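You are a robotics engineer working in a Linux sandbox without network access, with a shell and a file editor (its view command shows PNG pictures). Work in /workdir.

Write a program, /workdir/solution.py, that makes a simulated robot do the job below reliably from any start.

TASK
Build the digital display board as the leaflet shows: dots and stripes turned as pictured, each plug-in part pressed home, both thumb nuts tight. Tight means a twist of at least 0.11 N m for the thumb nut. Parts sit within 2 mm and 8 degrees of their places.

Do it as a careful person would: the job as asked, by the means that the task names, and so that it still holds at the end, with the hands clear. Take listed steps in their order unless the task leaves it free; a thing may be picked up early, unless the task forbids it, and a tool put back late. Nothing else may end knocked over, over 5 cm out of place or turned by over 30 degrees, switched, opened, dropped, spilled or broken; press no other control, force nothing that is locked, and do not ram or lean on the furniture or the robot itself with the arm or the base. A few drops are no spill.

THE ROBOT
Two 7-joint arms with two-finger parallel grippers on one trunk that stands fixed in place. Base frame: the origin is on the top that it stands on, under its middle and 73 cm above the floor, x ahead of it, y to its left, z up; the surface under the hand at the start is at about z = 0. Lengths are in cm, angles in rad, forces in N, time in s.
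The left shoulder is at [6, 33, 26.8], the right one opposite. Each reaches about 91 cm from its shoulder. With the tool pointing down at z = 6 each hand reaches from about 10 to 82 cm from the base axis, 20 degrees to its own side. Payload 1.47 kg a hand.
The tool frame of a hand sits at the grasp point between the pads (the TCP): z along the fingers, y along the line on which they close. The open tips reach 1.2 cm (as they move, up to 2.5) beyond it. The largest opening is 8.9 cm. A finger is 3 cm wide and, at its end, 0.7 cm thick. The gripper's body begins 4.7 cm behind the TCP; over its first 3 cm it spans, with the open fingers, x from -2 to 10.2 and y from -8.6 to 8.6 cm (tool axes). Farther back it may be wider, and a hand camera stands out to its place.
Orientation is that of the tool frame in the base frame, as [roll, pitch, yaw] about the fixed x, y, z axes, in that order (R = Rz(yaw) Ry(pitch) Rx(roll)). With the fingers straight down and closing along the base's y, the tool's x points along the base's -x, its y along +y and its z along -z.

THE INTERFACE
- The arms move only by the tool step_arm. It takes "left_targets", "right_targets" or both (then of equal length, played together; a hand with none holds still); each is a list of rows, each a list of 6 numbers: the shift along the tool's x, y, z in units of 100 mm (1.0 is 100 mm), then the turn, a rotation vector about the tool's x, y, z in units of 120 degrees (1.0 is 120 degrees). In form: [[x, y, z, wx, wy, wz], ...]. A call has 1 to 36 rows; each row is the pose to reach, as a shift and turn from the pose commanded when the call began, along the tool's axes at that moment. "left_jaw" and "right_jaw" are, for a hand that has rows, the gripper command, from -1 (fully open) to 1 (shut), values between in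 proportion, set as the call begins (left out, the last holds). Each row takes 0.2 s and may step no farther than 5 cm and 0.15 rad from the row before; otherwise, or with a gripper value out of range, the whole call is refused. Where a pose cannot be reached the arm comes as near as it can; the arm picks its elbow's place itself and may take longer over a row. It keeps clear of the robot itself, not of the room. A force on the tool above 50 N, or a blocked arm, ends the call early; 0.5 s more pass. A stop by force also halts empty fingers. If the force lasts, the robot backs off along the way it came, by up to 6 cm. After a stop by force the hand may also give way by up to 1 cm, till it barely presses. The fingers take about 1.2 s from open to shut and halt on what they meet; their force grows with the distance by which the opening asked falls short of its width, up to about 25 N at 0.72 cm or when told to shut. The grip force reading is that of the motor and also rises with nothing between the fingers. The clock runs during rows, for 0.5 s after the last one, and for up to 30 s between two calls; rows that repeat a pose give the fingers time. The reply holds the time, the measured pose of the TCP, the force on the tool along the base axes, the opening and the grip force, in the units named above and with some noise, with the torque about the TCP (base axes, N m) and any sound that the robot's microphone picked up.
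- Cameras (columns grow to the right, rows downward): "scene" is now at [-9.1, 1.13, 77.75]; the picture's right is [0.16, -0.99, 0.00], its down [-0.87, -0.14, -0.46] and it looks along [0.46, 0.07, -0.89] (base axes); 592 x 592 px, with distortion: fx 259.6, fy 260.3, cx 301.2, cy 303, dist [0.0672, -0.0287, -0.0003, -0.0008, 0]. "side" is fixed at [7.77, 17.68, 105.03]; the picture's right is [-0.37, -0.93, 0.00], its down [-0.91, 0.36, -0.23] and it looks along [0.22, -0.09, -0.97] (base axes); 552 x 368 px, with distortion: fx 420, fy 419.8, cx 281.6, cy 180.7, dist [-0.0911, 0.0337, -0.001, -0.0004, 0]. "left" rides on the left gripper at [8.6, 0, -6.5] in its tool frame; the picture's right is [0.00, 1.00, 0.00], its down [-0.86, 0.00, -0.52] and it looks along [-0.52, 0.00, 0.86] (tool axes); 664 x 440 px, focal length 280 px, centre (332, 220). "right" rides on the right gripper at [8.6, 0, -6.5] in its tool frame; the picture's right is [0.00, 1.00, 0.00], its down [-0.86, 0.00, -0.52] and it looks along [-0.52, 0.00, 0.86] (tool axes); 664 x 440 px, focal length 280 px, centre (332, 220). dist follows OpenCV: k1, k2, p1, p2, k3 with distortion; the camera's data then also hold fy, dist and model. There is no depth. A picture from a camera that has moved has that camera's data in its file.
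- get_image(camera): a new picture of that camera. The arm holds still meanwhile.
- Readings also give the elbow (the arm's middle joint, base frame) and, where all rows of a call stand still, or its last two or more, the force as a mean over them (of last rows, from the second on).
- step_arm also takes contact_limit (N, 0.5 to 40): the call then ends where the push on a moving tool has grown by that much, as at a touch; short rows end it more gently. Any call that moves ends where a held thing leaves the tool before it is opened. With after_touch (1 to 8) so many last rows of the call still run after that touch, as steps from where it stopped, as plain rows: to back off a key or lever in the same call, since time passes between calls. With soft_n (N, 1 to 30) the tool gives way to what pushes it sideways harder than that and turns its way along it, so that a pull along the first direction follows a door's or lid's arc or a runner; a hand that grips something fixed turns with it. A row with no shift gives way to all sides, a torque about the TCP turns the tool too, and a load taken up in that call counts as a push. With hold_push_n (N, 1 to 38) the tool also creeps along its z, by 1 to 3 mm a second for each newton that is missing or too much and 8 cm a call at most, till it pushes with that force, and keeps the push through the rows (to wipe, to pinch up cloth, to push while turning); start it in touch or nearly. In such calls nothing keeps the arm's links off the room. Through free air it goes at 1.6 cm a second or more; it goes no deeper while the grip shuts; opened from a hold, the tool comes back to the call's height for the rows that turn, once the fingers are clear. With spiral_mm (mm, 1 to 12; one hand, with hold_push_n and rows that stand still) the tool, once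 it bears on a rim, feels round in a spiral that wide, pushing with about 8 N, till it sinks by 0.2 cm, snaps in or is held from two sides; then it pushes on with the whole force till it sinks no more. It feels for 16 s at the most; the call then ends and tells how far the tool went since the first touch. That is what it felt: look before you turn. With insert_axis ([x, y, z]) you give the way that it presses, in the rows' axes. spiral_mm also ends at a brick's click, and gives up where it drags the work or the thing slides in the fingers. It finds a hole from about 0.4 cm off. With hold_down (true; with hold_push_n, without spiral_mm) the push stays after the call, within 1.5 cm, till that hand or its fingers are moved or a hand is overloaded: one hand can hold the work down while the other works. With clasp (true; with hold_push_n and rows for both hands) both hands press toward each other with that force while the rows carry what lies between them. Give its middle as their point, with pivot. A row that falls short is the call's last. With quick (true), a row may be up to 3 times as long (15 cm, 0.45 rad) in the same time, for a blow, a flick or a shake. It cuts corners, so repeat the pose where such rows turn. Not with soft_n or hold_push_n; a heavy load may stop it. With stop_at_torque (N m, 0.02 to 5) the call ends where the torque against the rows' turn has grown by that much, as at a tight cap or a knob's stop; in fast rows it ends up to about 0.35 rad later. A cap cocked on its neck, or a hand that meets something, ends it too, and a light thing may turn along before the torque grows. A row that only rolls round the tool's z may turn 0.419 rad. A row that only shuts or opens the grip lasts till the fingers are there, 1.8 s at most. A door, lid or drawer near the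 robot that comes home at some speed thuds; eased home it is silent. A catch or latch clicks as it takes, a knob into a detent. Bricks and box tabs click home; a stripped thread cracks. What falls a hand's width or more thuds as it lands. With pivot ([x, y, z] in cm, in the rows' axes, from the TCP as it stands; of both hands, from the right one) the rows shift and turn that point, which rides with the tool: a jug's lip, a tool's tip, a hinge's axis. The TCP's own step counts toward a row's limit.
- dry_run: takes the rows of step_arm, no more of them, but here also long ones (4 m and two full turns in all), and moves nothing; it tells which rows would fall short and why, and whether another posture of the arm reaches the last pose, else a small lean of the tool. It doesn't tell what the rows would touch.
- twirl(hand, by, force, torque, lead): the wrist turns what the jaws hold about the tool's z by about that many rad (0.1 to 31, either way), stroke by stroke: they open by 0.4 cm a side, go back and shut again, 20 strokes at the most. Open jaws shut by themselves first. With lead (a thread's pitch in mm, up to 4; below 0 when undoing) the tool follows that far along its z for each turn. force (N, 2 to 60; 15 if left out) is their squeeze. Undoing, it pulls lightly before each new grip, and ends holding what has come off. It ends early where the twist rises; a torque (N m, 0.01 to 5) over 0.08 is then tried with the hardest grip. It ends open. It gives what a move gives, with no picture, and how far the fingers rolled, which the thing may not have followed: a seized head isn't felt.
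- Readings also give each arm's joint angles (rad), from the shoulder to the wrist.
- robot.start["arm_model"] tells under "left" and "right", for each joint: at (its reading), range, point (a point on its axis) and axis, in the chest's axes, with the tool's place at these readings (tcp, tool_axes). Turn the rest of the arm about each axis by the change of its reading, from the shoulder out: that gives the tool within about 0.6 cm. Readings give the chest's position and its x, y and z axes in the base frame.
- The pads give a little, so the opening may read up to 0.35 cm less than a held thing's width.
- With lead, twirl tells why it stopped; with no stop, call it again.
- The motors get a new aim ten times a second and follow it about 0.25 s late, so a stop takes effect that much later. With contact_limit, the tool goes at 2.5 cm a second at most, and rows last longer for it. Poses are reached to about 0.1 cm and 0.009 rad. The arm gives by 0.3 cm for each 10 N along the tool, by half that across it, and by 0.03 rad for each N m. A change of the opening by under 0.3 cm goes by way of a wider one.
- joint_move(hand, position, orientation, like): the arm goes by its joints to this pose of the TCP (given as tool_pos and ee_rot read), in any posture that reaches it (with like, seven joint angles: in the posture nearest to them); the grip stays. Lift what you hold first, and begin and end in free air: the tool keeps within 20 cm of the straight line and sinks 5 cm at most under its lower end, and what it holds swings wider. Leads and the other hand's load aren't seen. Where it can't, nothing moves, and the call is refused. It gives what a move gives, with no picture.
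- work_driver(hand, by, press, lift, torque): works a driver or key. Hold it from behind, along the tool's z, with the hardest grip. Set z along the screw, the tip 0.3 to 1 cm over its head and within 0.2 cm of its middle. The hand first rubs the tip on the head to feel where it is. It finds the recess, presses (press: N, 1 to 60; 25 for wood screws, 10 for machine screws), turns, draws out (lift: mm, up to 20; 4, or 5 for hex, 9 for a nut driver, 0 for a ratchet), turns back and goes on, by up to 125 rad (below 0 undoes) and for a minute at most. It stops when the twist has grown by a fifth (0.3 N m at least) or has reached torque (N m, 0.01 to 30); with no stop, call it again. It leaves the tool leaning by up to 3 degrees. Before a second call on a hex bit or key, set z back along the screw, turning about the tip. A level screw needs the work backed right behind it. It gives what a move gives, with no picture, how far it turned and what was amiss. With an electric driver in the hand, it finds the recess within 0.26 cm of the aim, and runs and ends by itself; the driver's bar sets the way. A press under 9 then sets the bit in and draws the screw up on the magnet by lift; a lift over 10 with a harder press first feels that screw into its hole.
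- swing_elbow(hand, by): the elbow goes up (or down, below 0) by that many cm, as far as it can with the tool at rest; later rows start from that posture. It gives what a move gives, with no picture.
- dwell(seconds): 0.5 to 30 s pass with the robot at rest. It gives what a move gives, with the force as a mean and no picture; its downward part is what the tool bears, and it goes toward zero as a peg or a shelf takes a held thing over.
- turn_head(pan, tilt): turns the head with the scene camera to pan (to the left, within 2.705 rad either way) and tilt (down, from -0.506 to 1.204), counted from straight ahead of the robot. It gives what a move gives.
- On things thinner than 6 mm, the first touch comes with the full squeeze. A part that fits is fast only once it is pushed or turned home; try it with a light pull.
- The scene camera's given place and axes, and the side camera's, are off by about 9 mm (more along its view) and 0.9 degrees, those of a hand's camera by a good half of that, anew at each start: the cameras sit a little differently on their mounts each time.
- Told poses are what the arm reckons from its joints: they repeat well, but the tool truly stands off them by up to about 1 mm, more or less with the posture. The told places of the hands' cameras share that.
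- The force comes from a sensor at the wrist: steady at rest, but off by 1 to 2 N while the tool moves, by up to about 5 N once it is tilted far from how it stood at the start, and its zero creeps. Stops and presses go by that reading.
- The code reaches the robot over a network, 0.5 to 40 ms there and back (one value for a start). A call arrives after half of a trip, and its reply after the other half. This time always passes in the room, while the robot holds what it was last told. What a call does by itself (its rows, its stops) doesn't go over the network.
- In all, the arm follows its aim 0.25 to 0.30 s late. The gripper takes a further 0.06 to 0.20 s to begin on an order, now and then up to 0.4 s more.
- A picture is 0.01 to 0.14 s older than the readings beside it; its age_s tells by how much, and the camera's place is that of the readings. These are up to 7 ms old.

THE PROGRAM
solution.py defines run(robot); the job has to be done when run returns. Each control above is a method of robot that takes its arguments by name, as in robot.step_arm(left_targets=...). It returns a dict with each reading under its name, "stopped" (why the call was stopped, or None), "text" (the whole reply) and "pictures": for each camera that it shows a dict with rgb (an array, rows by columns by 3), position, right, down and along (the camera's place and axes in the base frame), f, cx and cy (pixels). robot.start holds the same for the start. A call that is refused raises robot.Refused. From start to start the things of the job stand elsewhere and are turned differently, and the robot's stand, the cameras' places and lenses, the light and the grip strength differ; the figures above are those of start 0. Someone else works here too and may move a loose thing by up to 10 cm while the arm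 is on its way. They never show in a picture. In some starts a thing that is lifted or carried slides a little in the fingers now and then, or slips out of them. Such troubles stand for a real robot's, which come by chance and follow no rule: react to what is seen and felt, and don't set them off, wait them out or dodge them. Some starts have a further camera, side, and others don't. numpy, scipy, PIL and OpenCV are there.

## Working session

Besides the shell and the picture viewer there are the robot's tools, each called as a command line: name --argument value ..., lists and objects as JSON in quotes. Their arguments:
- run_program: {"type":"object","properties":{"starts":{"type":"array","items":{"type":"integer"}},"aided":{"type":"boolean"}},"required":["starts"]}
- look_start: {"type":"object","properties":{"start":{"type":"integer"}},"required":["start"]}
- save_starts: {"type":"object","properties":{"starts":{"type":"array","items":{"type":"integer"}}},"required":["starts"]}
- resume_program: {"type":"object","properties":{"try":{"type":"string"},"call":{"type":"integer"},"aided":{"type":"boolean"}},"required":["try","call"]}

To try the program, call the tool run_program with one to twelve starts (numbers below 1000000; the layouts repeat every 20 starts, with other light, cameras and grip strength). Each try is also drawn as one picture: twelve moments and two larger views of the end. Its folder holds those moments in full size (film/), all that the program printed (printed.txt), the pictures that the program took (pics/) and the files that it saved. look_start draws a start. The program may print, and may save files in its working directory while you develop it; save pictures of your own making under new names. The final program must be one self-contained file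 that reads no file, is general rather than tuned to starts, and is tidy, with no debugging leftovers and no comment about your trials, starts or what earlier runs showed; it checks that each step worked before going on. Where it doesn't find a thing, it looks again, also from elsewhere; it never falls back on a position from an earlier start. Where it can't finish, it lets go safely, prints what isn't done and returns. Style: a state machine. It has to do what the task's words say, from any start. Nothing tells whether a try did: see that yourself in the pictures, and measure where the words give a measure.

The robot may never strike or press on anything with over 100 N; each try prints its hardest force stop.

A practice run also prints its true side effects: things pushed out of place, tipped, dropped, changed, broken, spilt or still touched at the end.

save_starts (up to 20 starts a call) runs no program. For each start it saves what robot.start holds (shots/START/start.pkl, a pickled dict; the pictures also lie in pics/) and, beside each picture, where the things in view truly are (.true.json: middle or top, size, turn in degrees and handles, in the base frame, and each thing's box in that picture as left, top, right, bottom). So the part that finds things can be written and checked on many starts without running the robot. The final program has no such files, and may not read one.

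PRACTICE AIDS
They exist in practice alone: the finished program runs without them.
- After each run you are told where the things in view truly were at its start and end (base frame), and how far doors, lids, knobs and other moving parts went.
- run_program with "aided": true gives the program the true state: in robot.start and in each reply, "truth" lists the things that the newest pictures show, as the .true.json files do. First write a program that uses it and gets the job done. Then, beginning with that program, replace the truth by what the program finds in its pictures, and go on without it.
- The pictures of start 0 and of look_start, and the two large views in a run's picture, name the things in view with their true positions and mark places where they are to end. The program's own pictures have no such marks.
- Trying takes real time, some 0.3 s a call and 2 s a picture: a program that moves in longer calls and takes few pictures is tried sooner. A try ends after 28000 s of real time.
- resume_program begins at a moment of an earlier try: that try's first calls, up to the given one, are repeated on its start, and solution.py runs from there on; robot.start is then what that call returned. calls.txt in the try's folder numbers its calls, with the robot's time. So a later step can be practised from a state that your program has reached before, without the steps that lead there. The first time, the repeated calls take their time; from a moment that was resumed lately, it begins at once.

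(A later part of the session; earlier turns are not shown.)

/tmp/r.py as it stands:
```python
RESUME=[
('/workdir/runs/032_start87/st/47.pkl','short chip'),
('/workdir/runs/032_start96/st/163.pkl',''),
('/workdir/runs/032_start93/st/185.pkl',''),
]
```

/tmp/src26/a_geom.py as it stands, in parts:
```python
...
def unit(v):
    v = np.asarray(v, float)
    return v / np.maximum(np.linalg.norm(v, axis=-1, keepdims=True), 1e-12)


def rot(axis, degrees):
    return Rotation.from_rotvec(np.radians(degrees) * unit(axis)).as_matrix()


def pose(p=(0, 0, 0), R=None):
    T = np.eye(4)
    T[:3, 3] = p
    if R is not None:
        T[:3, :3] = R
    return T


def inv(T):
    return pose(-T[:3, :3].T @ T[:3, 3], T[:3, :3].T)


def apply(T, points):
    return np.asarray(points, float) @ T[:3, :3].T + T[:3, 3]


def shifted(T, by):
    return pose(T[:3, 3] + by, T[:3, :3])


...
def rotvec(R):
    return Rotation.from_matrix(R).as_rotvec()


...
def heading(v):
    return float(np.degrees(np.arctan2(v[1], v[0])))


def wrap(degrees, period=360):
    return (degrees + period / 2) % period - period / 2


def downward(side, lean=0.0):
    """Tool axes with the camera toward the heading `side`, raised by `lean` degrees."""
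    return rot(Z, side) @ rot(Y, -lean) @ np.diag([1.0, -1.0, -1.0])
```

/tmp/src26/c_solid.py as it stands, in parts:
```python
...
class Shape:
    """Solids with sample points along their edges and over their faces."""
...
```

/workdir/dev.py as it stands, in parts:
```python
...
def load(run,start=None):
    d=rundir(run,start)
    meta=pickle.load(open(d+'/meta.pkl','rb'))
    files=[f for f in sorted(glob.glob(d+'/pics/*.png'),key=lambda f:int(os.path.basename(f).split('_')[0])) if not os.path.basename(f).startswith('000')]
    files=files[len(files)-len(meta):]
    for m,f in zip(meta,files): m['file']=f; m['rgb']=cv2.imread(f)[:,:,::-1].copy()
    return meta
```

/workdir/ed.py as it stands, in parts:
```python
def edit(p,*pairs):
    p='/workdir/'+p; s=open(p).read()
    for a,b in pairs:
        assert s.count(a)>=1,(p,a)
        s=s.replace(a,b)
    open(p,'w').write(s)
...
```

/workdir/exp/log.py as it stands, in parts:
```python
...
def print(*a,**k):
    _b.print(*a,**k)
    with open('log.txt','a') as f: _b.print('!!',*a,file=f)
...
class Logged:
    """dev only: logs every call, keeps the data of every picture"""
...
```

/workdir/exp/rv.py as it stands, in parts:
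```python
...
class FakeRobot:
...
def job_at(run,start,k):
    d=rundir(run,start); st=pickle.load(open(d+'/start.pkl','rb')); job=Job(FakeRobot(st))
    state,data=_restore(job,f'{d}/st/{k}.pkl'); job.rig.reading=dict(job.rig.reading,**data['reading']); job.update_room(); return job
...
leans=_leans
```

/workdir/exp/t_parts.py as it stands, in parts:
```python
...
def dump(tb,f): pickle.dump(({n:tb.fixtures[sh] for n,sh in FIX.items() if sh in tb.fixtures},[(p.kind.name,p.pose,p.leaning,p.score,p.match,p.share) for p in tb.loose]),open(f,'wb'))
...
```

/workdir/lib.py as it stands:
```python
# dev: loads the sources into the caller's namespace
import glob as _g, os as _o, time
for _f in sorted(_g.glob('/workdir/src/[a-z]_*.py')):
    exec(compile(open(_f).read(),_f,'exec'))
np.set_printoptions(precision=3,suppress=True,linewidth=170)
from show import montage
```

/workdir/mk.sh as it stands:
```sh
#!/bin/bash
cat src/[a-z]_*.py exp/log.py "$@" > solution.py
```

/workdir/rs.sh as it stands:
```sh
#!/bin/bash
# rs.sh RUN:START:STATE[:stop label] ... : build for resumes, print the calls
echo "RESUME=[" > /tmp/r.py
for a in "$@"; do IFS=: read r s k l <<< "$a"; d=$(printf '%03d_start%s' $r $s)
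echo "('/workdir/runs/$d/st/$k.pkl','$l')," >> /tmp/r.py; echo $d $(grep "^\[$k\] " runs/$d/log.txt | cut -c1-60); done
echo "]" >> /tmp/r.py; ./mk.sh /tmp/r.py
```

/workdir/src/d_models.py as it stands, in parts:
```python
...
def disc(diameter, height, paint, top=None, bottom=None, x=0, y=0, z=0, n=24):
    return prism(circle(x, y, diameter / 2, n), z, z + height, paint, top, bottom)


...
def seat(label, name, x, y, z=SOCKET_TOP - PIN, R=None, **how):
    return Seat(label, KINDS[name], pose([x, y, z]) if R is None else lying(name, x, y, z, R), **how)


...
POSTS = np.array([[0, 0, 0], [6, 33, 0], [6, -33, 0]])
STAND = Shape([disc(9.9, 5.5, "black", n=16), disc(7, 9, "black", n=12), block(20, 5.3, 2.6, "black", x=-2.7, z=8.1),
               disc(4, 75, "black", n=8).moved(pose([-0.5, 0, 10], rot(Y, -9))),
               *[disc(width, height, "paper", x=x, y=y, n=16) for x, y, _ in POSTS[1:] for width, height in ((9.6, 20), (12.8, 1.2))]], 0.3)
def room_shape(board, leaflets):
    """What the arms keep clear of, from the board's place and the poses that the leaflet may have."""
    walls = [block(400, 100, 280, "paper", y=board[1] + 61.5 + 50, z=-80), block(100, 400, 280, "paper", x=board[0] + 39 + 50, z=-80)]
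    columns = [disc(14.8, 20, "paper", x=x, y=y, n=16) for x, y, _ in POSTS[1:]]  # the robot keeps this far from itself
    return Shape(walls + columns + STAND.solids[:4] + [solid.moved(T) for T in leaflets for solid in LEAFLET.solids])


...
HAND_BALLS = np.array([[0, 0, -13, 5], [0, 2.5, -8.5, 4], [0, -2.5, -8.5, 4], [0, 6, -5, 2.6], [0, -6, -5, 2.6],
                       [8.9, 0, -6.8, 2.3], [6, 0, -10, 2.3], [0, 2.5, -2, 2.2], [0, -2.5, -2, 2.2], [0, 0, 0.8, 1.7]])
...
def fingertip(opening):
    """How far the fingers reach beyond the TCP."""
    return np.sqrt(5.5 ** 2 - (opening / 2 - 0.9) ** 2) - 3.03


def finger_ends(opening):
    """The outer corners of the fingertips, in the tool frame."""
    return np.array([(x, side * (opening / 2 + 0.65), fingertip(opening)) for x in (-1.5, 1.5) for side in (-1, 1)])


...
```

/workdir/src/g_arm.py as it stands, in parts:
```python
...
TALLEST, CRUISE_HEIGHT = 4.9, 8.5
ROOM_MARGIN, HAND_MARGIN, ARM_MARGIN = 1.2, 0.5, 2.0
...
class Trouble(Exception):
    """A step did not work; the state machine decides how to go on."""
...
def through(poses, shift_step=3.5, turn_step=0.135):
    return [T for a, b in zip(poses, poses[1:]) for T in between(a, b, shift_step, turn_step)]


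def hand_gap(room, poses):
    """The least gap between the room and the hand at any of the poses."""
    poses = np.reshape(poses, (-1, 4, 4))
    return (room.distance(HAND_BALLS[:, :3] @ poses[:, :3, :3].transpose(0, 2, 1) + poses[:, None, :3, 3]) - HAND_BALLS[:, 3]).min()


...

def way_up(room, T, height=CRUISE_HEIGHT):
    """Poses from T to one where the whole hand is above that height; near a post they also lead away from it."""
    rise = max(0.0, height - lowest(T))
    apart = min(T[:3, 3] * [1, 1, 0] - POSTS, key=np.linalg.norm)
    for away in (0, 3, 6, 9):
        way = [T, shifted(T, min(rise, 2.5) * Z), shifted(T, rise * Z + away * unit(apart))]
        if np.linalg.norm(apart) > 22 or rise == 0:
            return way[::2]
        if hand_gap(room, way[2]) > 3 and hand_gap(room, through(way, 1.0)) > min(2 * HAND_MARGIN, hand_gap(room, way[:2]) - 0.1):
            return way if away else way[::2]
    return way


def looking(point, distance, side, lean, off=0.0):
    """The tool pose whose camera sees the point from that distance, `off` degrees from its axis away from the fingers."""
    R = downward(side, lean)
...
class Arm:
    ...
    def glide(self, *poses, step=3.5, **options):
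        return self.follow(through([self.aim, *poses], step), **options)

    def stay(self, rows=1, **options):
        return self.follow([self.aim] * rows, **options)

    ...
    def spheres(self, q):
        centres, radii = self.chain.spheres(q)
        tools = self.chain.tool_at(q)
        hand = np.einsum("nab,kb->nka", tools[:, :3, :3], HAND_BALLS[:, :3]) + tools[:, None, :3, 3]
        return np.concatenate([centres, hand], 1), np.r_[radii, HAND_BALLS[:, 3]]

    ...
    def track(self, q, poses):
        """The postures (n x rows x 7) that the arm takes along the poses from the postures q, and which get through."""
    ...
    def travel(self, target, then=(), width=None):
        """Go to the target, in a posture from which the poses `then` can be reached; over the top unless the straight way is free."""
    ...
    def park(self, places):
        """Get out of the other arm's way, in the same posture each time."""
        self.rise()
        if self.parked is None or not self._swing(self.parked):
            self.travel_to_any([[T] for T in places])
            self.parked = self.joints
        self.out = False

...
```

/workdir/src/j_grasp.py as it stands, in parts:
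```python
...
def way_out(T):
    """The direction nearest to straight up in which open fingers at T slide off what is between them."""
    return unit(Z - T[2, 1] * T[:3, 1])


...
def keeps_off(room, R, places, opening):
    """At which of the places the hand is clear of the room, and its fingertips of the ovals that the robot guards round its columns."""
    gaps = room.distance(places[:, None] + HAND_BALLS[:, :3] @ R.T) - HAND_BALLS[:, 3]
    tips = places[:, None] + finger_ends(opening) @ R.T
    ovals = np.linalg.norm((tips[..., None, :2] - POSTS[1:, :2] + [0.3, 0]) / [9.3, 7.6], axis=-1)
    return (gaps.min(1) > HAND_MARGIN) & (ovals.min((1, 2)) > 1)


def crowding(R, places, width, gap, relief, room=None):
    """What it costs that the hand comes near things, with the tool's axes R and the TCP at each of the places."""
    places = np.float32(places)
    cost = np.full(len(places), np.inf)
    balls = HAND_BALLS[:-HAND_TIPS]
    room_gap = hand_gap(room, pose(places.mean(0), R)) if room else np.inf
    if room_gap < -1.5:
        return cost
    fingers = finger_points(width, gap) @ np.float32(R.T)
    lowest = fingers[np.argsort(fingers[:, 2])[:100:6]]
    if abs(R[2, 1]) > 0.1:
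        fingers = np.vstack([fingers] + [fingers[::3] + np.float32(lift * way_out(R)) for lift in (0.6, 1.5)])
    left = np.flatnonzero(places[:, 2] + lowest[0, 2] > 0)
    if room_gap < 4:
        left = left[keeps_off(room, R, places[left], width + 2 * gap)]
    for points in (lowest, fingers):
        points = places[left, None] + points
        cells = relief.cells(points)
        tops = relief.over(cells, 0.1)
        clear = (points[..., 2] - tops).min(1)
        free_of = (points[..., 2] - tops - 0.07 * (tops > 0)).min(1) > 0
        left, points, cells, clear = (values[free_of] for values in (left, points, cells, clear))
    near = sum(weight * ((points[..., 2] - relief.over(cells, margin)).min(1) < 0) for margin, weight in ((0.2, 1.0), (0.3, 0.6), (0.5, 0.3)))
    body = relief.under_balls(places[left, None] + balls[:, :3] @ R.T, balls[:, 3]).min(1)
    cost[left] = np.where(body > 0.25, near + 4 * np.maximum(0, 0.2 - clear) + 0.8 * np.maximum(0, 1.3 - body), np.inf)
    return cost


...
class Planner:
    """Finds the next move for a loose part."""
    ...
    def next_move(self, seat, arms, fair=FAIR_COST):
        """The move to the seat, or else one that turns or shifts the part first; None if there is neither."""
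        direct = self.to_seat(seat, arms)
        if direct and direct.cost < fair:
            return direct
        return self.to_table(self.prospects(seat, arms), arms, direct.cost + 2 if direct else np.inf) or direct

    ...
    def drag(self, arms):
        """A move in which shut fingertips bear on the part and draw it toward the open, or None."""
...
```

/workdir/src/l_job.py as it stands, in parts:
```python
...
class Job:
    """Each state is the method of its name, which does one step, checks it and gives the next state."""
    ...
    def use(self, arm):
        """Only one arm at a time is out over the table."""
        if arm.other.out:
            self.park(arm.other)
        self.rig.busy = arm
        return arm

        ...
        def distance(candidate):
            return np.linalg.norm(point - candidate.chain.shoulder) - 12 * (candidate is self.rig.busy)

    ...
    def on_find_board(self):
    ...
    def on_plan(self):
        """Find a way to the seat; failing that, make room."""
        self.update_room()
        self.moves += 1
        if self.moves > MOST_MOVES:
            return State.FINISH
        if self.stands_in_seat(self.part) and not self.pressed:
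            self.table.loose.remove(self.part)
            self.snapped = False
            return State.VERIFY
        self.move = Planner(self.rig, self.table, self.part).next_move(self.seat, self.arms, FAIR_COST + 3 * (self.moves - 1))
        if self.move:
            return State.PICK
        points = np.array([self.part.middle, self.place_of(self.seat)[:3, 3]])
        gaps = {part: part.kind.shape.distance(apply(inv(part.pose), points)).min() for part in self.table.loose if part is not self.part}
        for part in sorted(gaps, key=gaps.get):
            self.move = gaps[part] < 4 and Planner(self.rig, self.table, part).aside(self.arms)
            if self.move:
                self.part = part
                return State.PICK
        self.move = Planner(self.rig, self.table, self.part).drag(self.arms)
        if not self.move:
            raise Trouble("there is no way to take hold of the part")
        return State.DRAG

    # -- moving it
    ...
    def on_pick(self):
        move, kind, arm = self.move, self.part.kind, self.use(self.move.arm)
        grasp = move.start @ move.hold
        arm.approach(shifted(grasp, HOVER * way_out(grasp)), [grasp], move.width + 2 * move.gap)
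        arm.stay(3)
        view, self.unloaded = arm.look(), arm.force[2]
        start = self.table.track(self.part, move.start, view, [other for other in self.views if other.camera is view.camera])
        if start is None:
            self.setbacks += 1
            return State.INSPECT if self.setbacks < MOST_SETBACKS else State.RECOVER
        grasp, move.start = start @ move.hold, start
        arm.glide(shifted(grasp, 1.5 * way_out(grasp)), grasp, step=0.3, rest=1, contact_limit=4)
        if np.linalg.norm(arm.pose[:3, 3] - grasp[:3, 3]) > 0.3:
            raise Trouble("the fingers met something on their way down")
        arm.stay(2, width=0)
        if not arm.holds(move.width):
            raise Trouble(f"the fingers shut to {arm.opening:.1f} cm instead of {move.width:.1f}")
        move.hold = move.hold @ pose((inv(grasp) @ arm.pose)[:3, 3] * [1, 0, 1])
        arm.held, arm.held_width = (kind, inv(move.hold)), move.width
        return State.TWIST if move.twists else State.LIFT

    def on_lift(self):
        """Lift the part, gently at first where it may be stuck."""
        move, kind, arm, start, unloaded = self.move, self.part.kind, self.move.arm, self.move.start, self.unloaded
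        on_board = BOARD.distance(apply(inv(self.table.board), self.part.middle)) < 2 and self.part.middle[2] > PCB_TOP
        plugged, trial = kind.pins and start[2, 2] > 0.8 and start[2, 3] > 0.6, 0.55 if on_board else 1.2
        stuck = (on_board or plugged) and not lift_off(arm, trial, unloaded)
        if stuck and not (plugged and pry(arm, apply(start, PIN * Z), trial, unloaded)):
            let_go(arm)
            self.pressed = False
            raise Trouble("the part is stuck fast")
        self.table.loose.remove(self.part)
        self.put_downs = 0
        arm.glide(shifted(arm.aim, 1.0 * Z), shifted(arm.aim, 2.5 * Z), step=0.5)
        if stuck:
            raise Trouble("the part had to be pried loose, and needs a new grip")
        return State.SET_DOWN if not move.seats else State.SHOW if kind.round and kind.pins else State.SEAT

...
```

```bash
cd /workdir && sed -n 1,30p exp/see.py
```

```text
from rv import *
import sys,argparse
a=argparse.ArgumentParser(); a.add_argument('p',nargs='+'); a.add_argument('-k',type=int,default=3); a.add_argument('-w',type=int,default=100); a.add_argument('-c',type=int,default=2); a.add_argument('-n',action='store_true'); a.add_argument('-g',type=float,default=.7); a.add_argument('-a')
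a=a.parse_args(); ims=[]
for p in a.p:
    run,start,i=map(int,p.split(':')); job,v=view_at(run,start,i)
    items=[t for t in job.table.things() if t[0] is not LEAFLET]+([(v.held[0].shape,v.tool@v.held[1])] if v.held else [])
    c=np.array([float(x) for x in a.a.split(',')]) if a.a else apply(v.tool@v.held[1],v.held[0].middle) if v.held else job.part.middle if job.part else apply(v.tool,[0,0,4])
    im=overlay(v,[] if a.n else items,a.k,c,a.w,a.g); cv2.putText(im,p,(4,16),0,.5,(0,255,255),1); ims.append(im)
montage(ims,'v/m.png',a.c,1,False)
```

```bash
cd /workdir && cat > exp/dry.py <<'EOF'
def run(robot):
    cv2.setNumThreads(1)
    rb=Logged(robot); job=rb.job=Job(rb); rb.state=0
    job.on_find_board(); rng=np.random.default_rng(int(abs(robot.start['right_tool_pos'][0])*100)); out=[]
    job.park(job.rig.arms['left']); arm=job.use(job.rig.arms['right']); t0=_time.time()
    for it in range(400):
        if _time.time()-t0>420: break
        d0=rng.uniform(-100,100); r=rot(Z,d0)@X; w=rng.choice([0,1.5,2.3,3.4]); up=rng.random()<0.25
        try:
            arm.travel(pose(POSTS[2]+19*r+12*Z,downward(d0+180*up,55 if up else -22)),width=w); arm.stay(4)
        except (Trouble,rb.Refused) as e:
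            arm.aim=arm.pose; arm.unreached=[]; continue
        for k in range(25):
            d=d0+rng.uniform(-15,15); r=rot(Z,d)@X; lean=rng.uniform(40,72) if up else rng.uniform(-38,-3)
            R=downward(d+180*up+rng.uniform(-50,50),lean); ends=finger_ends(arm.opening)@R.T
            z=0.1+rng.choice([0,rng.uniform(0,2),rng.uniform(0,8)])
            base=POSTS[2]+(z-ends[:,2].min())*Z-ends.mean(0)*[1,1,0]
            poses=[pose(base+x*r,R) for x in [17,*np.linspace(13,6.2,35)]]
            rows=[[float(v) for v in np.r_[(inv(arm.aim)@T)[:3,3]/10,rotvec((inv(arm.aim)@T)[:3,:3])/np.radians(120)]] for T in poses]
            try: rep=robot.dry_run(right_targets=rows)
            except robot.Refused as e: _b.print('refused',e); break
            if len(out)<3: _b.print(rep['text'][:900])
            out.append(dict(poses=np.array(poses),w=arm.opening,q0=arm.joints,T0=arm.aim,txt=rep['text'],d=d,lean=lean,z=z))
        _pickle.dump(out,open('dry.pkl','wb'))
    _b.print(len(out),it)
EOF
./mk.sh exp/dry.py
```

```text
(no output)
```

run_program --starts '[0,11]'

```text
start 0: the program ran to its end; ended at 221 s after 810 calls; force stops 0; side effects: none; picture: runs/039_start0/film.png
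truly, at the start (base frame, cm): coin cell middle [29.8, -28.6, 2.0], turned -90.0 degrees; red window pane middle [38.8, -23.3, 2.1], turned -90.0 degrees; digit module middle [40.1, 38.7, 0.7], turned 132.0 degrees; digit module middle [30.6, 32.3, 1.8], turned 131.0 degrees; digit module middle [31.3, 44.1, 0.7], turned 129.0 degrees; digit module middle [22.3, 16.5, 0.7], turned 103.0 degrees; colon module middle [46.2, 40.4, 0.7], turned 153.0 degrees; long chip middle [19.3, 21.4, 0.5], turned -153.0 degrees; short chip middle [44.6, 12.4, 0.5], turned 86.0 degrees; blue capacitor middle [25.1, 36.6, 0.7], turned -178.0 degrees; brown capacitor middle [23.9, 9.3, 0.5], turned 118.0 degrees; orange relay middle [31.7, 37.8, 1.0], turned 57.0 degrees; buzzer module middle [45.2, 5.3, 0.8], turned -37.0 degrees; white fuse middle [29.7, -23.7, 2.0], turned -90.0 degrees; red button cap middle [45.7, -14.6, 0.5], turned 132.0 degrees; yellow button cap middle [58.3, -21.4, 0.5], turned 74.0 degrees
truly, at the end (base frame, cm): coin cell middle [29.8, -28.6, 2.0], turned -90.0 degrees; white spacer middle [18.3, 11.7, 0.9], turned -7.0 degrees; white spacer middle [11.2, -3.2, 0.9], turned -91.0 degrees; red window pane middle [38.8, -23.3, 2.1], turned -90.0 degrees; digit module middle [40.1, 38.7, 0.7], turned 132.0 degrees; digit module middle [30.6, 32.3, 1.8], turned 131.0 degrees; digit module middle [31.3, 44.1, 0.7], turned 129.0 degrees; digit module middle [22.3, 16.5, 0.7], turned 103.0 degrees; colon module middle [46.2, 40.4, 0.7], turned 153.0 degrees; long chip middle [19.3, 21.4, 0.5], turned -153.0 degrees; short chip middle [44.6, 12.4, 0.5], turned 86.0 degrees; blue capacitor middle [25.1, 36.6, 0.7], turned -178.0 degrees; brown capacitor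 middle [23.9, 9.3, 0.5], turned 118.0 degrees; orange relay middle [31.7, 37.8, 1.0], turned 57.0 degrees; buzzer module middle [45.2, 5.3, 0.8], turned -37.0 degrees; white fuse middle [29.7, -23.7, 2.0], turned -90.0 degrees
right hand would fall short: row 13, 14, 15, 16, 17, 18, 19, 20, 21, 22, 23, 24, 25, 26, 27, 28, 29, 30, 31, 32, 33, 34, 35, 36 (row 13: joint 4 at its end (1 is at the shoulder); short by 0.4 cm and 0.0 rad; no clear posture reaches the last pose from here)
right hand would fall short: row 21, 22, 23, 24, 25, 26, 27, 28, 29, 30, 31, 32, 33, 34, 35, 36 (row 21: the arm would meet the robot's body; short by 0.4 cm and 0.0 rad; no clear posture reaches the last pose from here)
right hand would fall short: row 10, 11, 12, 13, 14, 15, 16, 17, 18, 19, 20, 21, 22, 23, 24, 25, 26, 27, 28, 29, 30, 31, 32, 33, 34, 35, 36 (row 10: the arm would meet the robot's body; short by 0.4 cm and 0.0 rad; no clear posture reaches the last pose from here)
700 29

start 11: the program ran to its end; ended at 183 s after 829 calls; force stops 0; side effects: none; picture: runs/039_start11/film.png
truly, at the start (base frame, cm): coin cell middle [29.8, -28.6, 2.0], turned -90.0 degrees; white spacer middle [38.6, -36.2, 0.9], turned -125.0 degrees; white spacer middle [48.0, -19.4, 0.9], turned -173.0 degrees; red window pane middle [38.8, -23.3, 2.1], turned -90.0 degrees; digit module middle [21.6, 31.5, 0.7], turned -99.0 degrees; digit module middle [25.1, 37.7, 0.7], turned 6.0 degrees; digit module middle [23.1, 0.3, 0.7], turned 47.0 degrees; digit module middle [43.2, 16.2, 0.7], turned -13.0 degrees; colon module middle [24.0, 10.1, 0.7], turned -125.0 degrees; long chip middle [14.7, 20.8, 0.5], turned 81.0 degrees; short chip middle [43.4, 24.6, 0.5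], turned 99.0 degrees; blue capacitor middle [37.3, 33.9, 2.5], turned 83.0 degrees; brown capacitor middle [30.5, 27.7, 1.9], turned 165.0 degrees; orange relay middle [43.4, 31.7, 1.0], turned 110.0 degrees; buzzer module middle [42.8, 41.4, 0.8], turned 109.0 degrees; white fuse middle [29.7, -23.7, 2.0], turned -90.0 degrees
truly, at the end (base frame, cm): coin cell middle [29.8, -28.6, 2.0], turned -90.0 degrees; white spacer middle [38.6, -36.2, 0.9], turned -125.0 degrees; white spacer middle [48.0, -19.4, 0.9], turned -173.0 degrees; red window pane middle [38.8, -23.3, 2.1], turned -90.0 degrees; digit module middle [21.6, 31.5, 0.7], turned -99.0 degrees; digit module middle [25.1, 37.7, 0.7], turned 6.0 degrees; digit module middle [23.1, 0.3, 0.7], turned 47.0 degrees; digit module middle [43.2, 16.2, 0.7], turned -13.0 degrees; colon module middle [24.0, 10.1, 0.7], turned -125.0 degrees; long chip middle [14.7, 20.8, 0.5], turned 81.0 degrees; short chip middle [43.4, 24.6, 0.5], turned 99.0 degrees; blue capacitor middle [37.3, 33.9, 2.5], turned 83.0 degrees; brown capacitor middle [30.5, 27.7, 1.9], turned 165.0 degrees; orange relay middle [43.4, 31.7, 1.0], turned 110.0 degrees; buzzer module middle [42.8, 41.4, 0.8], turned 109.0 degrees; white fuse middle [29.7, -23.7, 2.0], turned -90.0 degrees
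right hand would fall short: row 25, 26, 27, 28, 29, 30, 31, 32, 33, 34, 35, 36 (row 25: the arm would meet the robot's body; short by 0.4 cm and 0.0 rad; no clear posture reaches the last pose from here)
right hand would fall short: row 19, 20, 21, 22, 23, 24, 25, 26, 27, 28, 29, 30, 31, 32, 33, 34, 35, 36 (row 19: the arm would meet the robot's body; short by 0.4 cm and 0.0 rad; no clear posture reaches the last pose from here)
right hand would fall short: row 11, 12, 13, 14, 15, 16, 17, 18, 19, 20, 21, 22, 23, 24, 25, 26, 27, 28, 29, 30, 31, 32, 33, 34, 35, 36 (row 11: the arm would meet the robot's body; short by 0.4 cm and 0.0 rad; no clear posture reaches the last pose from here)
725 30
```

```bash
cd /workdir && cat > exp/dryfit.py <<'EOF'
from rv import *
import re,collections
st=pickle.load(open('runs/039_start0/start.pkl','rb')); job=Job(FakeRobot(st)); arm=job.rig.arms['right']; c=arm.chain
D=[x for s in (0,11) for x in pickle.load(open(f'runs/039_start{s}/dry.pkl','rb'))]
for x in D:
    m=re.search(r'\(row (\d+): ([^;]*); short by ([\d.]+)',x['txt']); x['why']=m[2][:24] if m else 'ok'; x['row']=int(m[1]) if m else None; x['short']=float(m[3]) if m else 0
    if m: x['T']=shifted(x['poses'][x['row']-1],x['short']*(rot(Z,x['d'])@X))
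B=[x for x in D if 'meet' in x['why'] and x['row']>3 and x['short']<0.7]
T=np.array([x['T'] for x in B]); W=np.array([x['w'] for x in B]); LE=np.array([x['lean'] for x in B]); ZZ=np.array([x['z'] for x in B]); AZ=np.array([x['d'] for x in B])
if __name__=='__main__':
    print(collections.Counter(x['why'] for x in D),len(B),collections.Counter(x['short'] for x in B))
    P=np.array([apply(t,finger_ends(w)) for t,w in zip(T,W)])-POSTS[2]
    ov=np.linalg.norm((P[...,:2]+[.3,0])/[9.3,7.6],axis=-1); k=ov.argmin(1); i=np.arange(len(k)); zc=P[i,k,2]; gap=8*(ov[i,k]-1)
    hb=HAND_BALLS[:-3]; body=np.array([(np.linalg.norm((apply(t,hb[:,:3])-POSTS[2])[:,:2],axis=1)-hb[:,3]-7.4).min() for t in T])
    print('corner gap to oval by corner z (rows) and lean (cols); n, mean, max')
    for z0,z1 in ((0,.5),(.5,1),(1,1.5),(1.5,2),(2,2.5),(2.5,3),(3,3.5),(3.5,4.5),(4.5,6),(6,12)):
        print(f'{z0:4}',*[(f'{s.sum():3d} {np.median(gap[s]):5.1f}{gap[s].max():5.1f} b{np.median(body[s]):4.1f}|' if s.any() else ' '*19+'|') for l0,l1 in ((-40,-28),(-28,-20),(-20,-12),(-12,0),(40,55),(55,75)) for s in [(zc>=z0)&(zc<z1)&(LE>=l0)&(LE<l1)]])
EOF
./py exp/dryfit.py
```

```text
Counter({'the arm would meet the r': 1214, 'joint 2, 4 at its end (1': 109, 'joint 4 at its end (1 is': 96, 'joint 1 at its end (1 is': 3, 'ok': 2, 'joint 1, 7 at its end (1': 1}) 1144 Counter({0.4: 615, 0.3: 272, 0.5: 257})
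corner gap to oval by corner z (rows) and lean (cols); n, mean, max
   0                    |                    |                    |                    |                    |                    |
 0.5                    |                    |  40   0.5  3.0 b 1.2|   9   1.9  4.0 b 2.7|                    |                    |
   1                    |  89  -1.1 -0.2 b 0.8|  41  -0.6  1.8 b 0.8|   3   2.8  2.9 b 2.6|                    |                    |
 1.5 117  -1.2 -0.9 b 1.9|  20  -0.9 -0.6 b 0.7|  17  -0.5  2.0 b 1.0|   3   1.8  2.5 b 2.4|                    |                    |
   2  32  -1.0 -0.6 b 1.5|  38  -0.8 -0.3 b 0.8|  14  -0.6  0.1 b 0.2|                    |  45  -1.3 -0.4 b-1.0|                    |
 2.5  30  -0.7 -0.4 b 1.8|  22  -0.7 -0.3 b 0.8|  14  -0.5  0.7 b 1.0|                    |  24  -1.0 -0.4 b 0.4|  91  -1.2 -0.6 b 2.1|
   3  29  -0.4 -0.2 b 2.8|  17  -0.4 -0.2 b 1.5|   7  -0.2  0.6 b 0.8|                    |  19  -0.4 -0.2 b 0.7|  17  -0.4 -0.2 b 3.3|
 3.5  20  -0.3 -0.1 b 2.9|   9  -0.4 -0.3 b 1.2|   8  -0.2  0.9 b 1.2|   1   0.6  0.6 b 1.0|  27  -0.4 -0.1 b 0.1|  47  -0.4 -0.1 b 3.1|
 4.5  18  -0.3 -0.1 b 3.3|  21  -0.3 -0.2 b 1.6|  13  -0.1  0.5 b 0.7|   7   0.7  1.6 b 0.6|   9  -0.3 -0.2 b-0.1|  33  -0.4 -0.1 b 3.5|
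   6  35  -0.3 -0.1 b 2.4|  35  -0.4 -0.2 b 1.3|  33  -0.2  0.5 b 0.6|  17   0.6  1.5 b 0.3|  32  -0.7  3.9 b 0.3|  41  -0.4  1.3 b 2.9|
```

```bash
cd /workdir && cat > exp/dryfit2.py <<'EOF'
from dryfit import *
from scipy.optimize import least_squares
s=(LE<-24)|(LE>57); Ts,Ws=T[s],W[s]; print(s.sum())
def pts(p,Ts,Ws):
    a,b,c_=p[:3]
    return np.array([np.einsum('nab,nb->na',Ts[:,:3,:3],np.c_[np.full(len(Ws),sx*a),sy*(Ws/2+b),fingertip(Ws)-c_])+Ts[:,:3,3]-POSTS[2] for sx in (1,-1) for sy in (1,-1)])
def gap_sph(p,Ts,Ws):
    P=pts(p,Ts,Ws); S=p[3:].reshape(-1,4)
    return (np.linalg.norm(P[:,:,None]-S[:,:3],axis=-1)-S[:,3]).min((0,2))
def gap_box(p,Ts,Ws):
    P=pts(p,Ts,Ws); x0,hx,hy,z0,r=p[3:8]
    d=np.stack([np.abs(P[...,0]-x0)-hx,np.abs(P[...,1])-hy,z0-P[...,2]],-1)
    return (np.linalg.norm(np.maximum(d,0),axis=-1)-r).min(0)
def gap_oval(p,Ts,Ws):
    P=pts(p,Ts,Ws); x0,a,b,z0,r=p[3:8]
    rr=np.linalg.norm(P[...,:2]-[x0,0],axis=-1); d=rr*(1-1/np.hypot((P[...,0]-x0)/a,P[...,1]/b))
    return (np.hypot(np.maximum(d,0),np.maximum(z0-P[...,2],0))+np.minimum(d,0)-r).min(0)
def gap_ell(p,Ts,Ws):
    P=pts(p,Ts,Ws); x0,a,b,z0,h=p[3:8]
    return (8*(np.sqrt(((P[...,0]-x0)/a)**2+(P[...,1]/b)**2+(np.maximum(z0-P[...,2],0)/h)**2)-1)).min(0)
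for f,p0 in ((gap_sph,[1,.3,.5,1.5,0,5,7,-2,0,5,7,1.5,0,9,7,-2,0,9,7]),(gap_box,[1,.3,.5,0,2,1,4,6]),(gap_oval,[1,.3,.5,0,6,5,4,3]),(gap_ell,[1,.3,.5,0,9,7.5,5,8])):
    r=least_squares(lambda p:f(p,Ts,Ws),np.array(p0,float),loss='soft_l1',f_scale=.1); e=f(r.x,Ts,Ws); ea=f(r.x,T,W)
    print(f.__name__,r.x.round(2),np.percentile(e,[1,10,50,90,99]).round(2),'all',np.percentile(ea,[1,10,50,90,99]).round(2))
EOF
./py exp/dryfit2.py
```

```text
596
gap_sph [ 0.73  0.34  0.92  1.68  0.    6.05  8.11 -2.44 -2.09  5.41  5.8   1.51  0.02  7.38  8.12 -2.01  0.09  8.98  6.91] [-0.35 -0.15 -0.    0.2   0.45] all [-0.31 -0.16  0.03  0.63  3.08]
gap_box [ 0.71  0.33  0.91 -0.03  1.94  0.22  5.8   7.75] [-0.54 -0.17 -0.01  0.21  0.45] all [-0.63 -0.18  0.03  0.64  3.08]
gap_oval [0.33 0.13 1.13 1.42 5.3  5.04 4.44 3.43] [-0.48 -0.14 -0.    0.15  0.78] all [-0.52 -0.15  0.02  0.65  2.9 ]
gap_ell [0.06 0.08 1.24 1.26 9.19 8.76 4.5  5.61] [-0.52 -0.15 -0.    0.15  0.66] all [-0.53 -0.15  0.02  0.6   2.76]
```

```bash
cd /workdir && cat > exp/dryfit3.py <<'EOF'
from dryfit import *
from scipy.optimize import least_squares
import os
if not os.path.exists('/tmp/dryq.pkl'):
    Q=[]
    for x in B:
        path,good=arm.track(x['q0'],through([x['T0'],x['poses'][0],x['T']],2)); Q.append(path[0,-1] if good[0] else np.full(7,np.nan))
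    pickle.dump(np.array(Q),open('/tmp/dryq.pkl','wb'))
Q=pickle.load(open('/tmp/dryq.pkl','rb')); ok=np.isfinite(Q[:,0]); print(ok.sum())
def cap(P):
    P=P-POSTS[2]; return np.sqrt(np.maximum(np.abs(P[...,0]+.05)-1.9,0)**2+P[...,1]**2+np.maximum(5.8-P[...,2],0)**2+np.maximum(P[...,2]-ZT,0)**2)
ZT=9
F=np.array([apply(t,[(sx*.7,sy*(w/2+.33),fingertip(w)-.9) for sx in (1,-1) for sy in (1,-1)]) for t,w in zip(T,W)]); fg=cap(F).min(1)
print('finger',np.percentile(fg[(LE<-24)|(LE>57)],[1,10,50,90,99]).round(2))
cen,rad=arm.spheres(np.where(ok[:,None],Q,0)); h=len(rad)-len(HAND_BALLS); wrist=h-3
own=np.linalg.norm(cen[:,wrist:,None]-cen[:,None,:5],axis=-1)-rad[wrist:,None]-rad[:5]
hb=cap(cen[:,h:])-rad[h:]
print('least per ball',np.percentile(hb[ok],1,axis=0).round(1))
rest=ok&(fg>8.3); print(rest.sum())
for i in np.flatnonzero(rest)[::4]:
    a,b=np.unravel_index(own[i].argmin(),own[i].shape)
    print(f'd{AZ[i]:.0f} l{LE[i]:.0f} s{wrap(heading(T[i,:3,0])-AZ[i],180):.0f} z{ZZ[i]:.1f} fg{fg[i]:.1f} hb{hb[i].min():.1f}@{hb[i].argmin()} own{own[i].min():.1f}@{a},{b} q4 {Q[i,3]:.2f}',end=' | ' if i%2 else '\n')
print('\nown at finger stops',np.percentile(own[ok&(fg<8.1)].min((1,2)),[1,10,50]).round(1),'at others',np.percentile(own[rest].min((1,2)),[10,50,90,99]).round(1))
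EOF
./py exp/dryfit3.py
```

```text
727
finger [7.46 7.76 7.94 8.14 8.38]
least per ball [10.   7.6  7.6  6.5  6.3  6.4 10.2  6.3  6.1  6.7]
23
d-49 l57 s-35 z1.3 fg8.3 hb8.1@9 own4.9@8,1 q4 2.66 | d60 l57 s24 z0.9 fg8.4 hb7.8@9 own4.9@8,1 q4 2.71
d-71 l50 s-24 z1.6 fg8.3 hb7.8@9 own3.7@8,1 q4 2.78
d-37 l49 s-31 z1.1 fg8.4 hb8.2@9 own4.7@8,1 q4 2.75
d-65 l64 s-49 z0.9 fg8.3 hb8.0@9 own6.5@8,1 q4 2.59
d-92 l54 s24 z0.9 fg8.4 hb8.4@9 own4.7@8,1 q4 2.74 | 
own at finger stops [-1.4  1.9  4.9] at others [3.8 5.  7.8 8.6]
```

```bash
cd /workdir && grep -n "room\b\|room\.\|room_shape" src/*.py | grep -v "^src/g_arm\|^src/j_grasp" | cut -c1-170; grep -n "way_out" src/*.py | cut -c1-170
```

```text
src/d_models.py:229:def room_shape(board, leaflets):
src/i_parts.py:124:    """The poses in which the part's body fills the same room as at T; unless it leans, only those that rest as T does."""
src/k_hand.py:13:    T = shifted(T, max(0, -arm.headroom(T, width)) * Z)
src/k_hand.py:91:    sink(arm, arm.aim, arm.headroom(arm.pose) + TALLEST + 1, 2)
src/l_job.py:90:    def update_room(self):
src/l_job.py:93:        self.rig.room = room_shape(board, [self.table.fixtures[LEAFLET]] if LEAFLET in self.table.fixtures else anywhere)
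src/l_job.py:126:        self.update_room()
src/l_job.py:178:        self.update_room()
src/l_job.py:197:        self.update_room()
src/l_job.py:239:        """Find a way to the seat; failing that, make room."""
src/l_job.py:240:        self.update_room()
src/l_job.py:404:        options = [(crowding(T[:3, :3], [top], 0, 0, relief, self.rig.room)[0] + arm.reach_cost(T) + 3 * (arm is not self.rig.busy), arm, T)
src/l_job.py:410:            raise NoWay("there is no room to press the part")
src/l_job.py:436:        self.update_room()
src/l_job.py:527:            if arm.held or arm.headroom(arm.pose) < -0.2:
src/j_grasp.py:21:def way_out(T):
src/j_grasp.py:52:        fingers = np.vstack([fingers] + [fingers[::3] + np.float32(lift * way_out(R)) for lift in (0.6, 1.5)])
src/k_hand.py:83:    arm.glide(shifted(arm.aim, 1.2 * way_out(arm.aim)), shifted(arm.aim, rise * way_out(arm.aim)), step=0.7, rest=1)
src/l_job.py:280:        arm.approach(shifted(grasp, HOVER * way_out(grasp)), [grasp], move.width + 2 * move.gap)
src/l_job.py:288:        arm.glide(shifted(grasp, 1.5 * way_out(grasp)), grasp, step=0.3, rest=1, contact_limit=4)
```

```bash
cd /workdir && cat > /tmp/e.py <<'EOF'
from ed import *
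edit('src/d_models.py',
('''    columns = [disc(14.8, 20, "paper", x=x, y=y, n=16) for x, y, _ in POSTS[1:]]  # the robot keeps this far from itself
    return Shape(walls + columns + STAND.solids[:4] + [''','''    columns = [disc(14.8, 15.5, "paper", x=x, y=y, z=4.5, n=16) for x, y, _ in POSTS[1:]]  # the robot keeps this far from itself
    return Shape(walls + columns + STAND.solids + ['''),
('''def finger_ends(opening):
    """The outer corners of the fingertips, in the tool frame."""
    return np.array([(x, side * (opening / 2 + 0.65), fingertip(opening)) for x in (-1.5, 1.5) for side in (-1, 1)])
''','''def finger_ends(opening, inset=(0, 0, 0)):
    """The outer corners of the fingertips in the tool frame, or points that much inside them."""
    return np.array([(i, j, 1) for i in (-1, 1) for j in (-1, 1)]) * (np.array([1.6, opening / 2 + 0.7, fingertip(opening)]) - inset)
'''))
edit('src/g_arm.py',
('''def way_up(room, T, height=CRUISE_HEIGHT):''','''def outward(T):
    """A level step away from an arm's column that the fingertips at T are near; farther off it shrinks to nothing."""
    apart = min(apply(T, fingertip(1) * Z) * [1, 1, 0] - POSTS[1:], key=np.linalg.norm)
    return unit(apart) * np.clip((13.5 - np.linalg.norm(apart)) / 2.5, 0, 1)


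def way_up(room, T, height=CRUISE_HEIGHT):'''),
('''    for away in (0, 3, 6, 9):
        way = [T, shifted(T, min(rise, 2.5) * Z), shifted(T, rise * Z + away * unit(apart))]
        if np.linalg.norm(apart) > 22 or rise == 0:
            return way[::2]
        if hand_gap(room, way[2]) > 3 and hand_gap(room, through(way, 1.0)) > min(2 * HAND_MARGIN, hand_gap(room, way[:2]) - 0.1):
            return way if away else way[::2]
    return way
''','''    if np.linalg.norm(apart) > 22 or rise == 0:
        return [T, shifted(T, rise * Z)]
    clear = shifted(T, min(rise, 2.5) * (Z + outward(T)))
    for away in (0, 3, 6, 9):
        way = [T, clear, shifted(clear, max(0, rise - 2.5) * Z + away * unit(apart))]
        if hand_gap(room, way[2]) > 3 and hand_gap(room, through(way, 1.0)) > min(2 * HAND_MARGIN, hand_gap(room, way[:2]) - 0.1):
            break
    return way
'''))
edit('src/j_grasp.py',
('''    """The direction nearest to straight up in which open fingers at T slide off what is between them."""
    return unit(Z - T[2, 1] * T[:3, 1])
''','''    """The step, upward and away from a column, by which open fingers at T slide off what is between them."""
    up, away = (way - (way @ T[:3, 1]) * T[:3, 1] for way in (Z, outward(T)))
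    return unit(up) + away
'''),
('''    """At which of the places the hand is clear of the room, and its fingertips of the ovals that the robot guards round its columns."""
    gaps = room.distance(places[:, None] + HAND_BALLS[:, :3] @ R.T) - HAND_BALLS[:, 3]
    tips = places[:, None] + finger_ends(opening) @ R.T
    ovals = np.linalg.norm((tips[..., None, :2] - POSTS[1:, :2] + [0.3, 0]) / [9.3, 7.6], axis=-1)
    return (gaps.min(1) > HAND_MARGIN) & (ovals.min((1, 2)) > 1)
''','''    """At which of the places the hand is clear of the room, and its fingers of the capsule that the robot guards round each column."""
    gaps = room.distance(places[:, None] + HAND_BALLS[:, :3] @ R.T) - HAND_BALLS[:, 3]
    x, y, z = (places[:, None, None] + (finger_ends(opening, (0.9, 0.37, 0.9)) @ R.T)[:, None] - POSTS[1:]).T
    guards = np.linalg.norm([np.maximum(np.abs(x) - 1.9, 0), y, np.maximum(5.8 - z, 0)], axis=0) - 7.95
    return (gaps.min(1) > HAND_MARGIN) & (guards.min((0, 1)) > 0.2)
'''),
('''    room_gap = hand_gap(room, pose(places.mean(0), R)) if room else np.inf
''','''    middle = pose(places.mean(0), R)
    room_gap = hand_gap(room, middle) if room else np.inf
'''),
('''    if abs(R[2, 1]) > 0.1:
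        fingers = np.vstack([fingers] + [fingers[::3] + np.float32(lift * way_out(R)) for lift in (0.6, 1.5)])
''','''    if np.linalg.norm(way_out(middle)[:2]) > 0.1:
        fingers = np.vstack([fingers] + [fingers[::3] + np.float32(lift * way_out(middle)) for lift in (0.6, 1.5)])
'''),
('''    if room_gap < 4:''','''    if room_gap < 5:'''))
edit('src/l_job.py',
('''        arm.glide(shifted(arm.aim, 1.0 * Z), shifted(arm.aim, 2.5 * Z), step=0.5)
''','''        arm.glide(*[shifted(arm.aim, height * (Z + outward(arm.aim))) for height in (1.0, 2.5)], step=0.5)
'''),
('''        if np.linalg.norm(arm.pose[:3, 3] - grasp[:3, 3]) > 0.3:
            raise Trouble("the fingers met something on their way down")''','''        if np.linalg.norm(arm.pose[:3, 3] - grasp[:3, 3]) > 0.3:
            arm.unreached.append(grasp)
            raise Trouble("the fingers met something on their way down")'''),
('''        if not self.move:
            raise Trouble("there is no way to take hold of the part")''','''        if not self.move:
            for arm in self.arms:
                arm.unreached.clear()
            raise Trouble("there is no way to take hold of the part")'''))
EOF
./py /tmp/e.py; cat > exp/t.py <<'EOF'
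from rv import *
import time
for run,start,k,post in ((38,302,291,2),(34,87,1,1)):
    job=job_at(run,start,k); print(job.seat.label, job.part.middle.round(1))
    P0=job.part.pose.copy()
    for dx,turn in ((0,0),(-0.25,0),(-0.5,0),(0.5,0)) if run==38 else ((0,0),(-1,0),(-1,30),(-1,60),(-1,90),(-1,120),(-1,150)):
        job.part.pose=P0; m=job.part.middle; r=unit((m-POSTS[post])*[1,1,0])
        job.part.pose=pose(m+dx*r)@pose(R=rot(Z,turn))@pose(-m)@P0
        t=time.time(); pl=Planner(job.rig,job.table,job.part); mv=pl.next_move(job.seat,job.arms)
        if mv: print(dx,turn,mv.arm.name,round(mv.cost,1),mv.width,mv.gap,leans(mv.start@mv.hold),leans(mv.goal@mv.hold),mv.seats,(mv.start@mv.hold)[:3,3].round(1),round(time.time()-t,1))
        else: print(dx,turn,'none; drag',pl.drag(job.arms) is not None,round(time.time()-t,1))
EOF
./py exp/t.py
```

```text
right nut [ 14.6 -29.6   0.4]
0 0 left 7.3 1.8 0.45 -155/60/0 -120/60/0 True [ 15.9 -29.    2.6] 0.9
-0.25 0 none; drag False 2.0
-0.5 0 none; drag False 2.2
0.5 0 left 5.4 1.8 0.45 -155/53/0 -135/53/0 True [ 15.9 -29.    2.9] 1.3
short chip [13.6 26.1  0.8]
0 0 left 10.8 1.0000000000000004 0.45 -12/-30/0 60/-30/0 False [14.4 25.9  3. ] 3.0
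-1 0 left 13.4 1.0000000000000004 0.45 -12/-30/0 60/-30/0 False [14.3 26.5  3. ] 2.6
-1 30 right 11.7 2.0 0.45 -72/-22/0 60/-22/0 False [13.2 25.7  2.9] 2.4
-1 60 right 10.6 2.0 0.45 -42/-22/0 60/-22/0 False [13.4 26.3  2.9] 2.4
-1 90 left 17.4 1.0000000000000004 0.45 78/53/0 120/53/0 False [12.4 24.7  2.7] 2.1
-1 120 right 11.2 1.0000000000000004 0.45 -72/-22/0 180/-22/0 False [13.2 25.7  3. ] 1.9
-1 150 right 10.5 1.0000000000000004 0.45 -42/-22/0 180/-22/0 False [13.4 26.3  2.9] 2.0
```

```bash
cd /workdir && ./rs.sh "38:302:291:none"; grep -n "no free way\|fell short\|posture" runs/038_*/log.txt | grep '!!' | cut -c1-150
```

```text
038_start302 [291] call 1067 PLAN right nut
runs/038_start302/log.txt:1220:!! red cap: the right arm finds no free way to [12.6 -4.4  7.8]
runs/038_start302/log.txt:1233:!! red cap: the right arm finds no free way to [12.5 -4.4  7.8]
runs/038_start302/log.txt:1250:!! red cap: the left arm finds no free way to [15.4 -5.4  7.8]
runs/038_start302/log.txt:1263:!! red cap: the left arm finds no free way to [12.6 -4.2  7.8]
runs/038_start302/log.txt:1276:!! red cap: the left arm finds no free way to [12.6 -4.2  7.8]
runs/038_start304/log.txt:923:!! left nut: the left arm did not take its posture: None
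runs/038_start307/log.txt:268:!! long chip: the right arm finds no free way to [ 8.9 17.5  7.5]
runs/038_start307/log.txt:345:!! short chip: the left arm finds no free way to [17.  23.9  7.8]
runs/038_start314/log.txt:826:!! yellow cap: the left arm finds no free way to [  9.3 -13.8   7.6]
runs/038_start315/log.txt:407:!! brown capacitor: the left arm did not get through: it fell short
runs/038_start315/log.txt:952:!! right spacer: the left arm finds no free way to [ 15.9 -22.2   7.7]
runs/038_start315/log.txt:966:!! right spacer: the left arm finds no free way to [ 14.8 -22.4   7.8]
runs/038_start315/log.txt:987:!! right spacer: the left arm finds no free way to [ 14.7 -22.4   7.8]
runs/038_start316/log.txt:412:!! brown capacitor: the right arm did not get through: it fell short
runs/038_start316/log.txt:1058:!! yellow cap: the left arm finds no free way to [ 19.  -17.7   7.8]
runs/038_start316/log.txt:1079:!! yellow cap: the left arm finds no free way to [ 15.5 -19.7   6.4]
```

resume_program --try "038_start302" --call 1067 --aided true

```text
start 302: the program ran to its end; ended at 2965 s after 403 calls; force stops 0; side effects: none; picture: runs/040_start302/film.png
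truly, at the start (base frame, cm): coin cell middle [19.8, -38.6, 2.0], turned -90.0 degrees; white spacer middle [33.5, -9.0, 0.9], turned -105.0 degrees; white spacer middle [33.6, -20.2, 0.9], turned -118.0 degrees; red window pane middle [28.8, -33.2, 2.1], turned -90.0 degrees; digit module middle [11.8, 13.6, 0.7], turned -40.0 degrees; digit module middle [32.7, 10.0, 0.9], turned -173.0 degrees; digit module middle [23.8, 14.2, 1.8], turned -176.0 degrees; digit module middle [30.5, 29.4, 0.7], turned 174.0 degrees; colon module middle [17.5, 32.2, 0.7], turned -112.0 degrees; long chip middle [39.4, 18.7, 0.5], turned -15.0 degrees; short chip middle [13.3, 6.9, 0.5], turned -94.0 degrees; blue capacitor middle [25.0, 28.1, 0.7], turned 84.0 degrees; brown capacitor middle [19.0, -22.3, 0.5], turned 62.0 degrees; orange relay middle [14.3, 19.2, 0.8], turned 59.0 degrees; buzzer module middle [35.5, 4.1, 0.8], turned 94.0 degrees; white fuse middle [19.7, -33.7, 2.0], turned -90.0 degrees
truly, at the end (base frame, cm): coin cell middle [18.7, -11.2, 2.6], turned 90.0 degrees; white spacer middle [26.3, 0.1, 2.4], turned 4.0 degrees; white spacer middle [33.7, -20.2, 0.9], turned -121.0 degrees; red window pane middle [26.3, -7.8, 3.3], turned -90.0 degrees; digit module middle [26.3, -5.5, 2.4], turned -90.0 degrees; digit module middle [26.3, -10.0, 2.4], turned -90.0 degrees; digit module middle [26.3, -12.9, 2.4], turned -90.0 degrees; digit module middle [26.3, -2.7, 2.4], turned -90.0 degrees; colon module middle [26.3, -7.8, 2.4], turned -90.0 degrees; long chip middle [21.8, -2.6, 2.2], turned -91.0 degrees; short chip middle [21.8, -7.4, 2.1], turned -90.0 degrees; blue capacitor middle [21.8, -11.2, 3.0], turned -91.0 degrees; brown capacitor middle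 [21.8, -14.6, 2.7], turned -88.0 degrees; orange relay middle [18.7, -1.0, 2.7], turned -90.0 degrees; buzzer module middle [18.7, -4.4, 2.4], turned 92.0 degrees; white fuse middle [18.7, -7.8, 2.4], turned 90.0 degrees
relay: the part is not in its seat
relay: no relay is in sight
relay: the part slipped out of the fingers
yellow cap: the part is not in its seat
yellow cap: no yellow cap is in sight
yellow cap: no yellow cap is in sight
yellow cap: no yellow cap is in sight
yellow cap: no yellow cap is in sight
yellow cap: no yellow cap is in sight
Not done: yellow cap
t 2965.4 pics 113 cpu 63 MB 387
```

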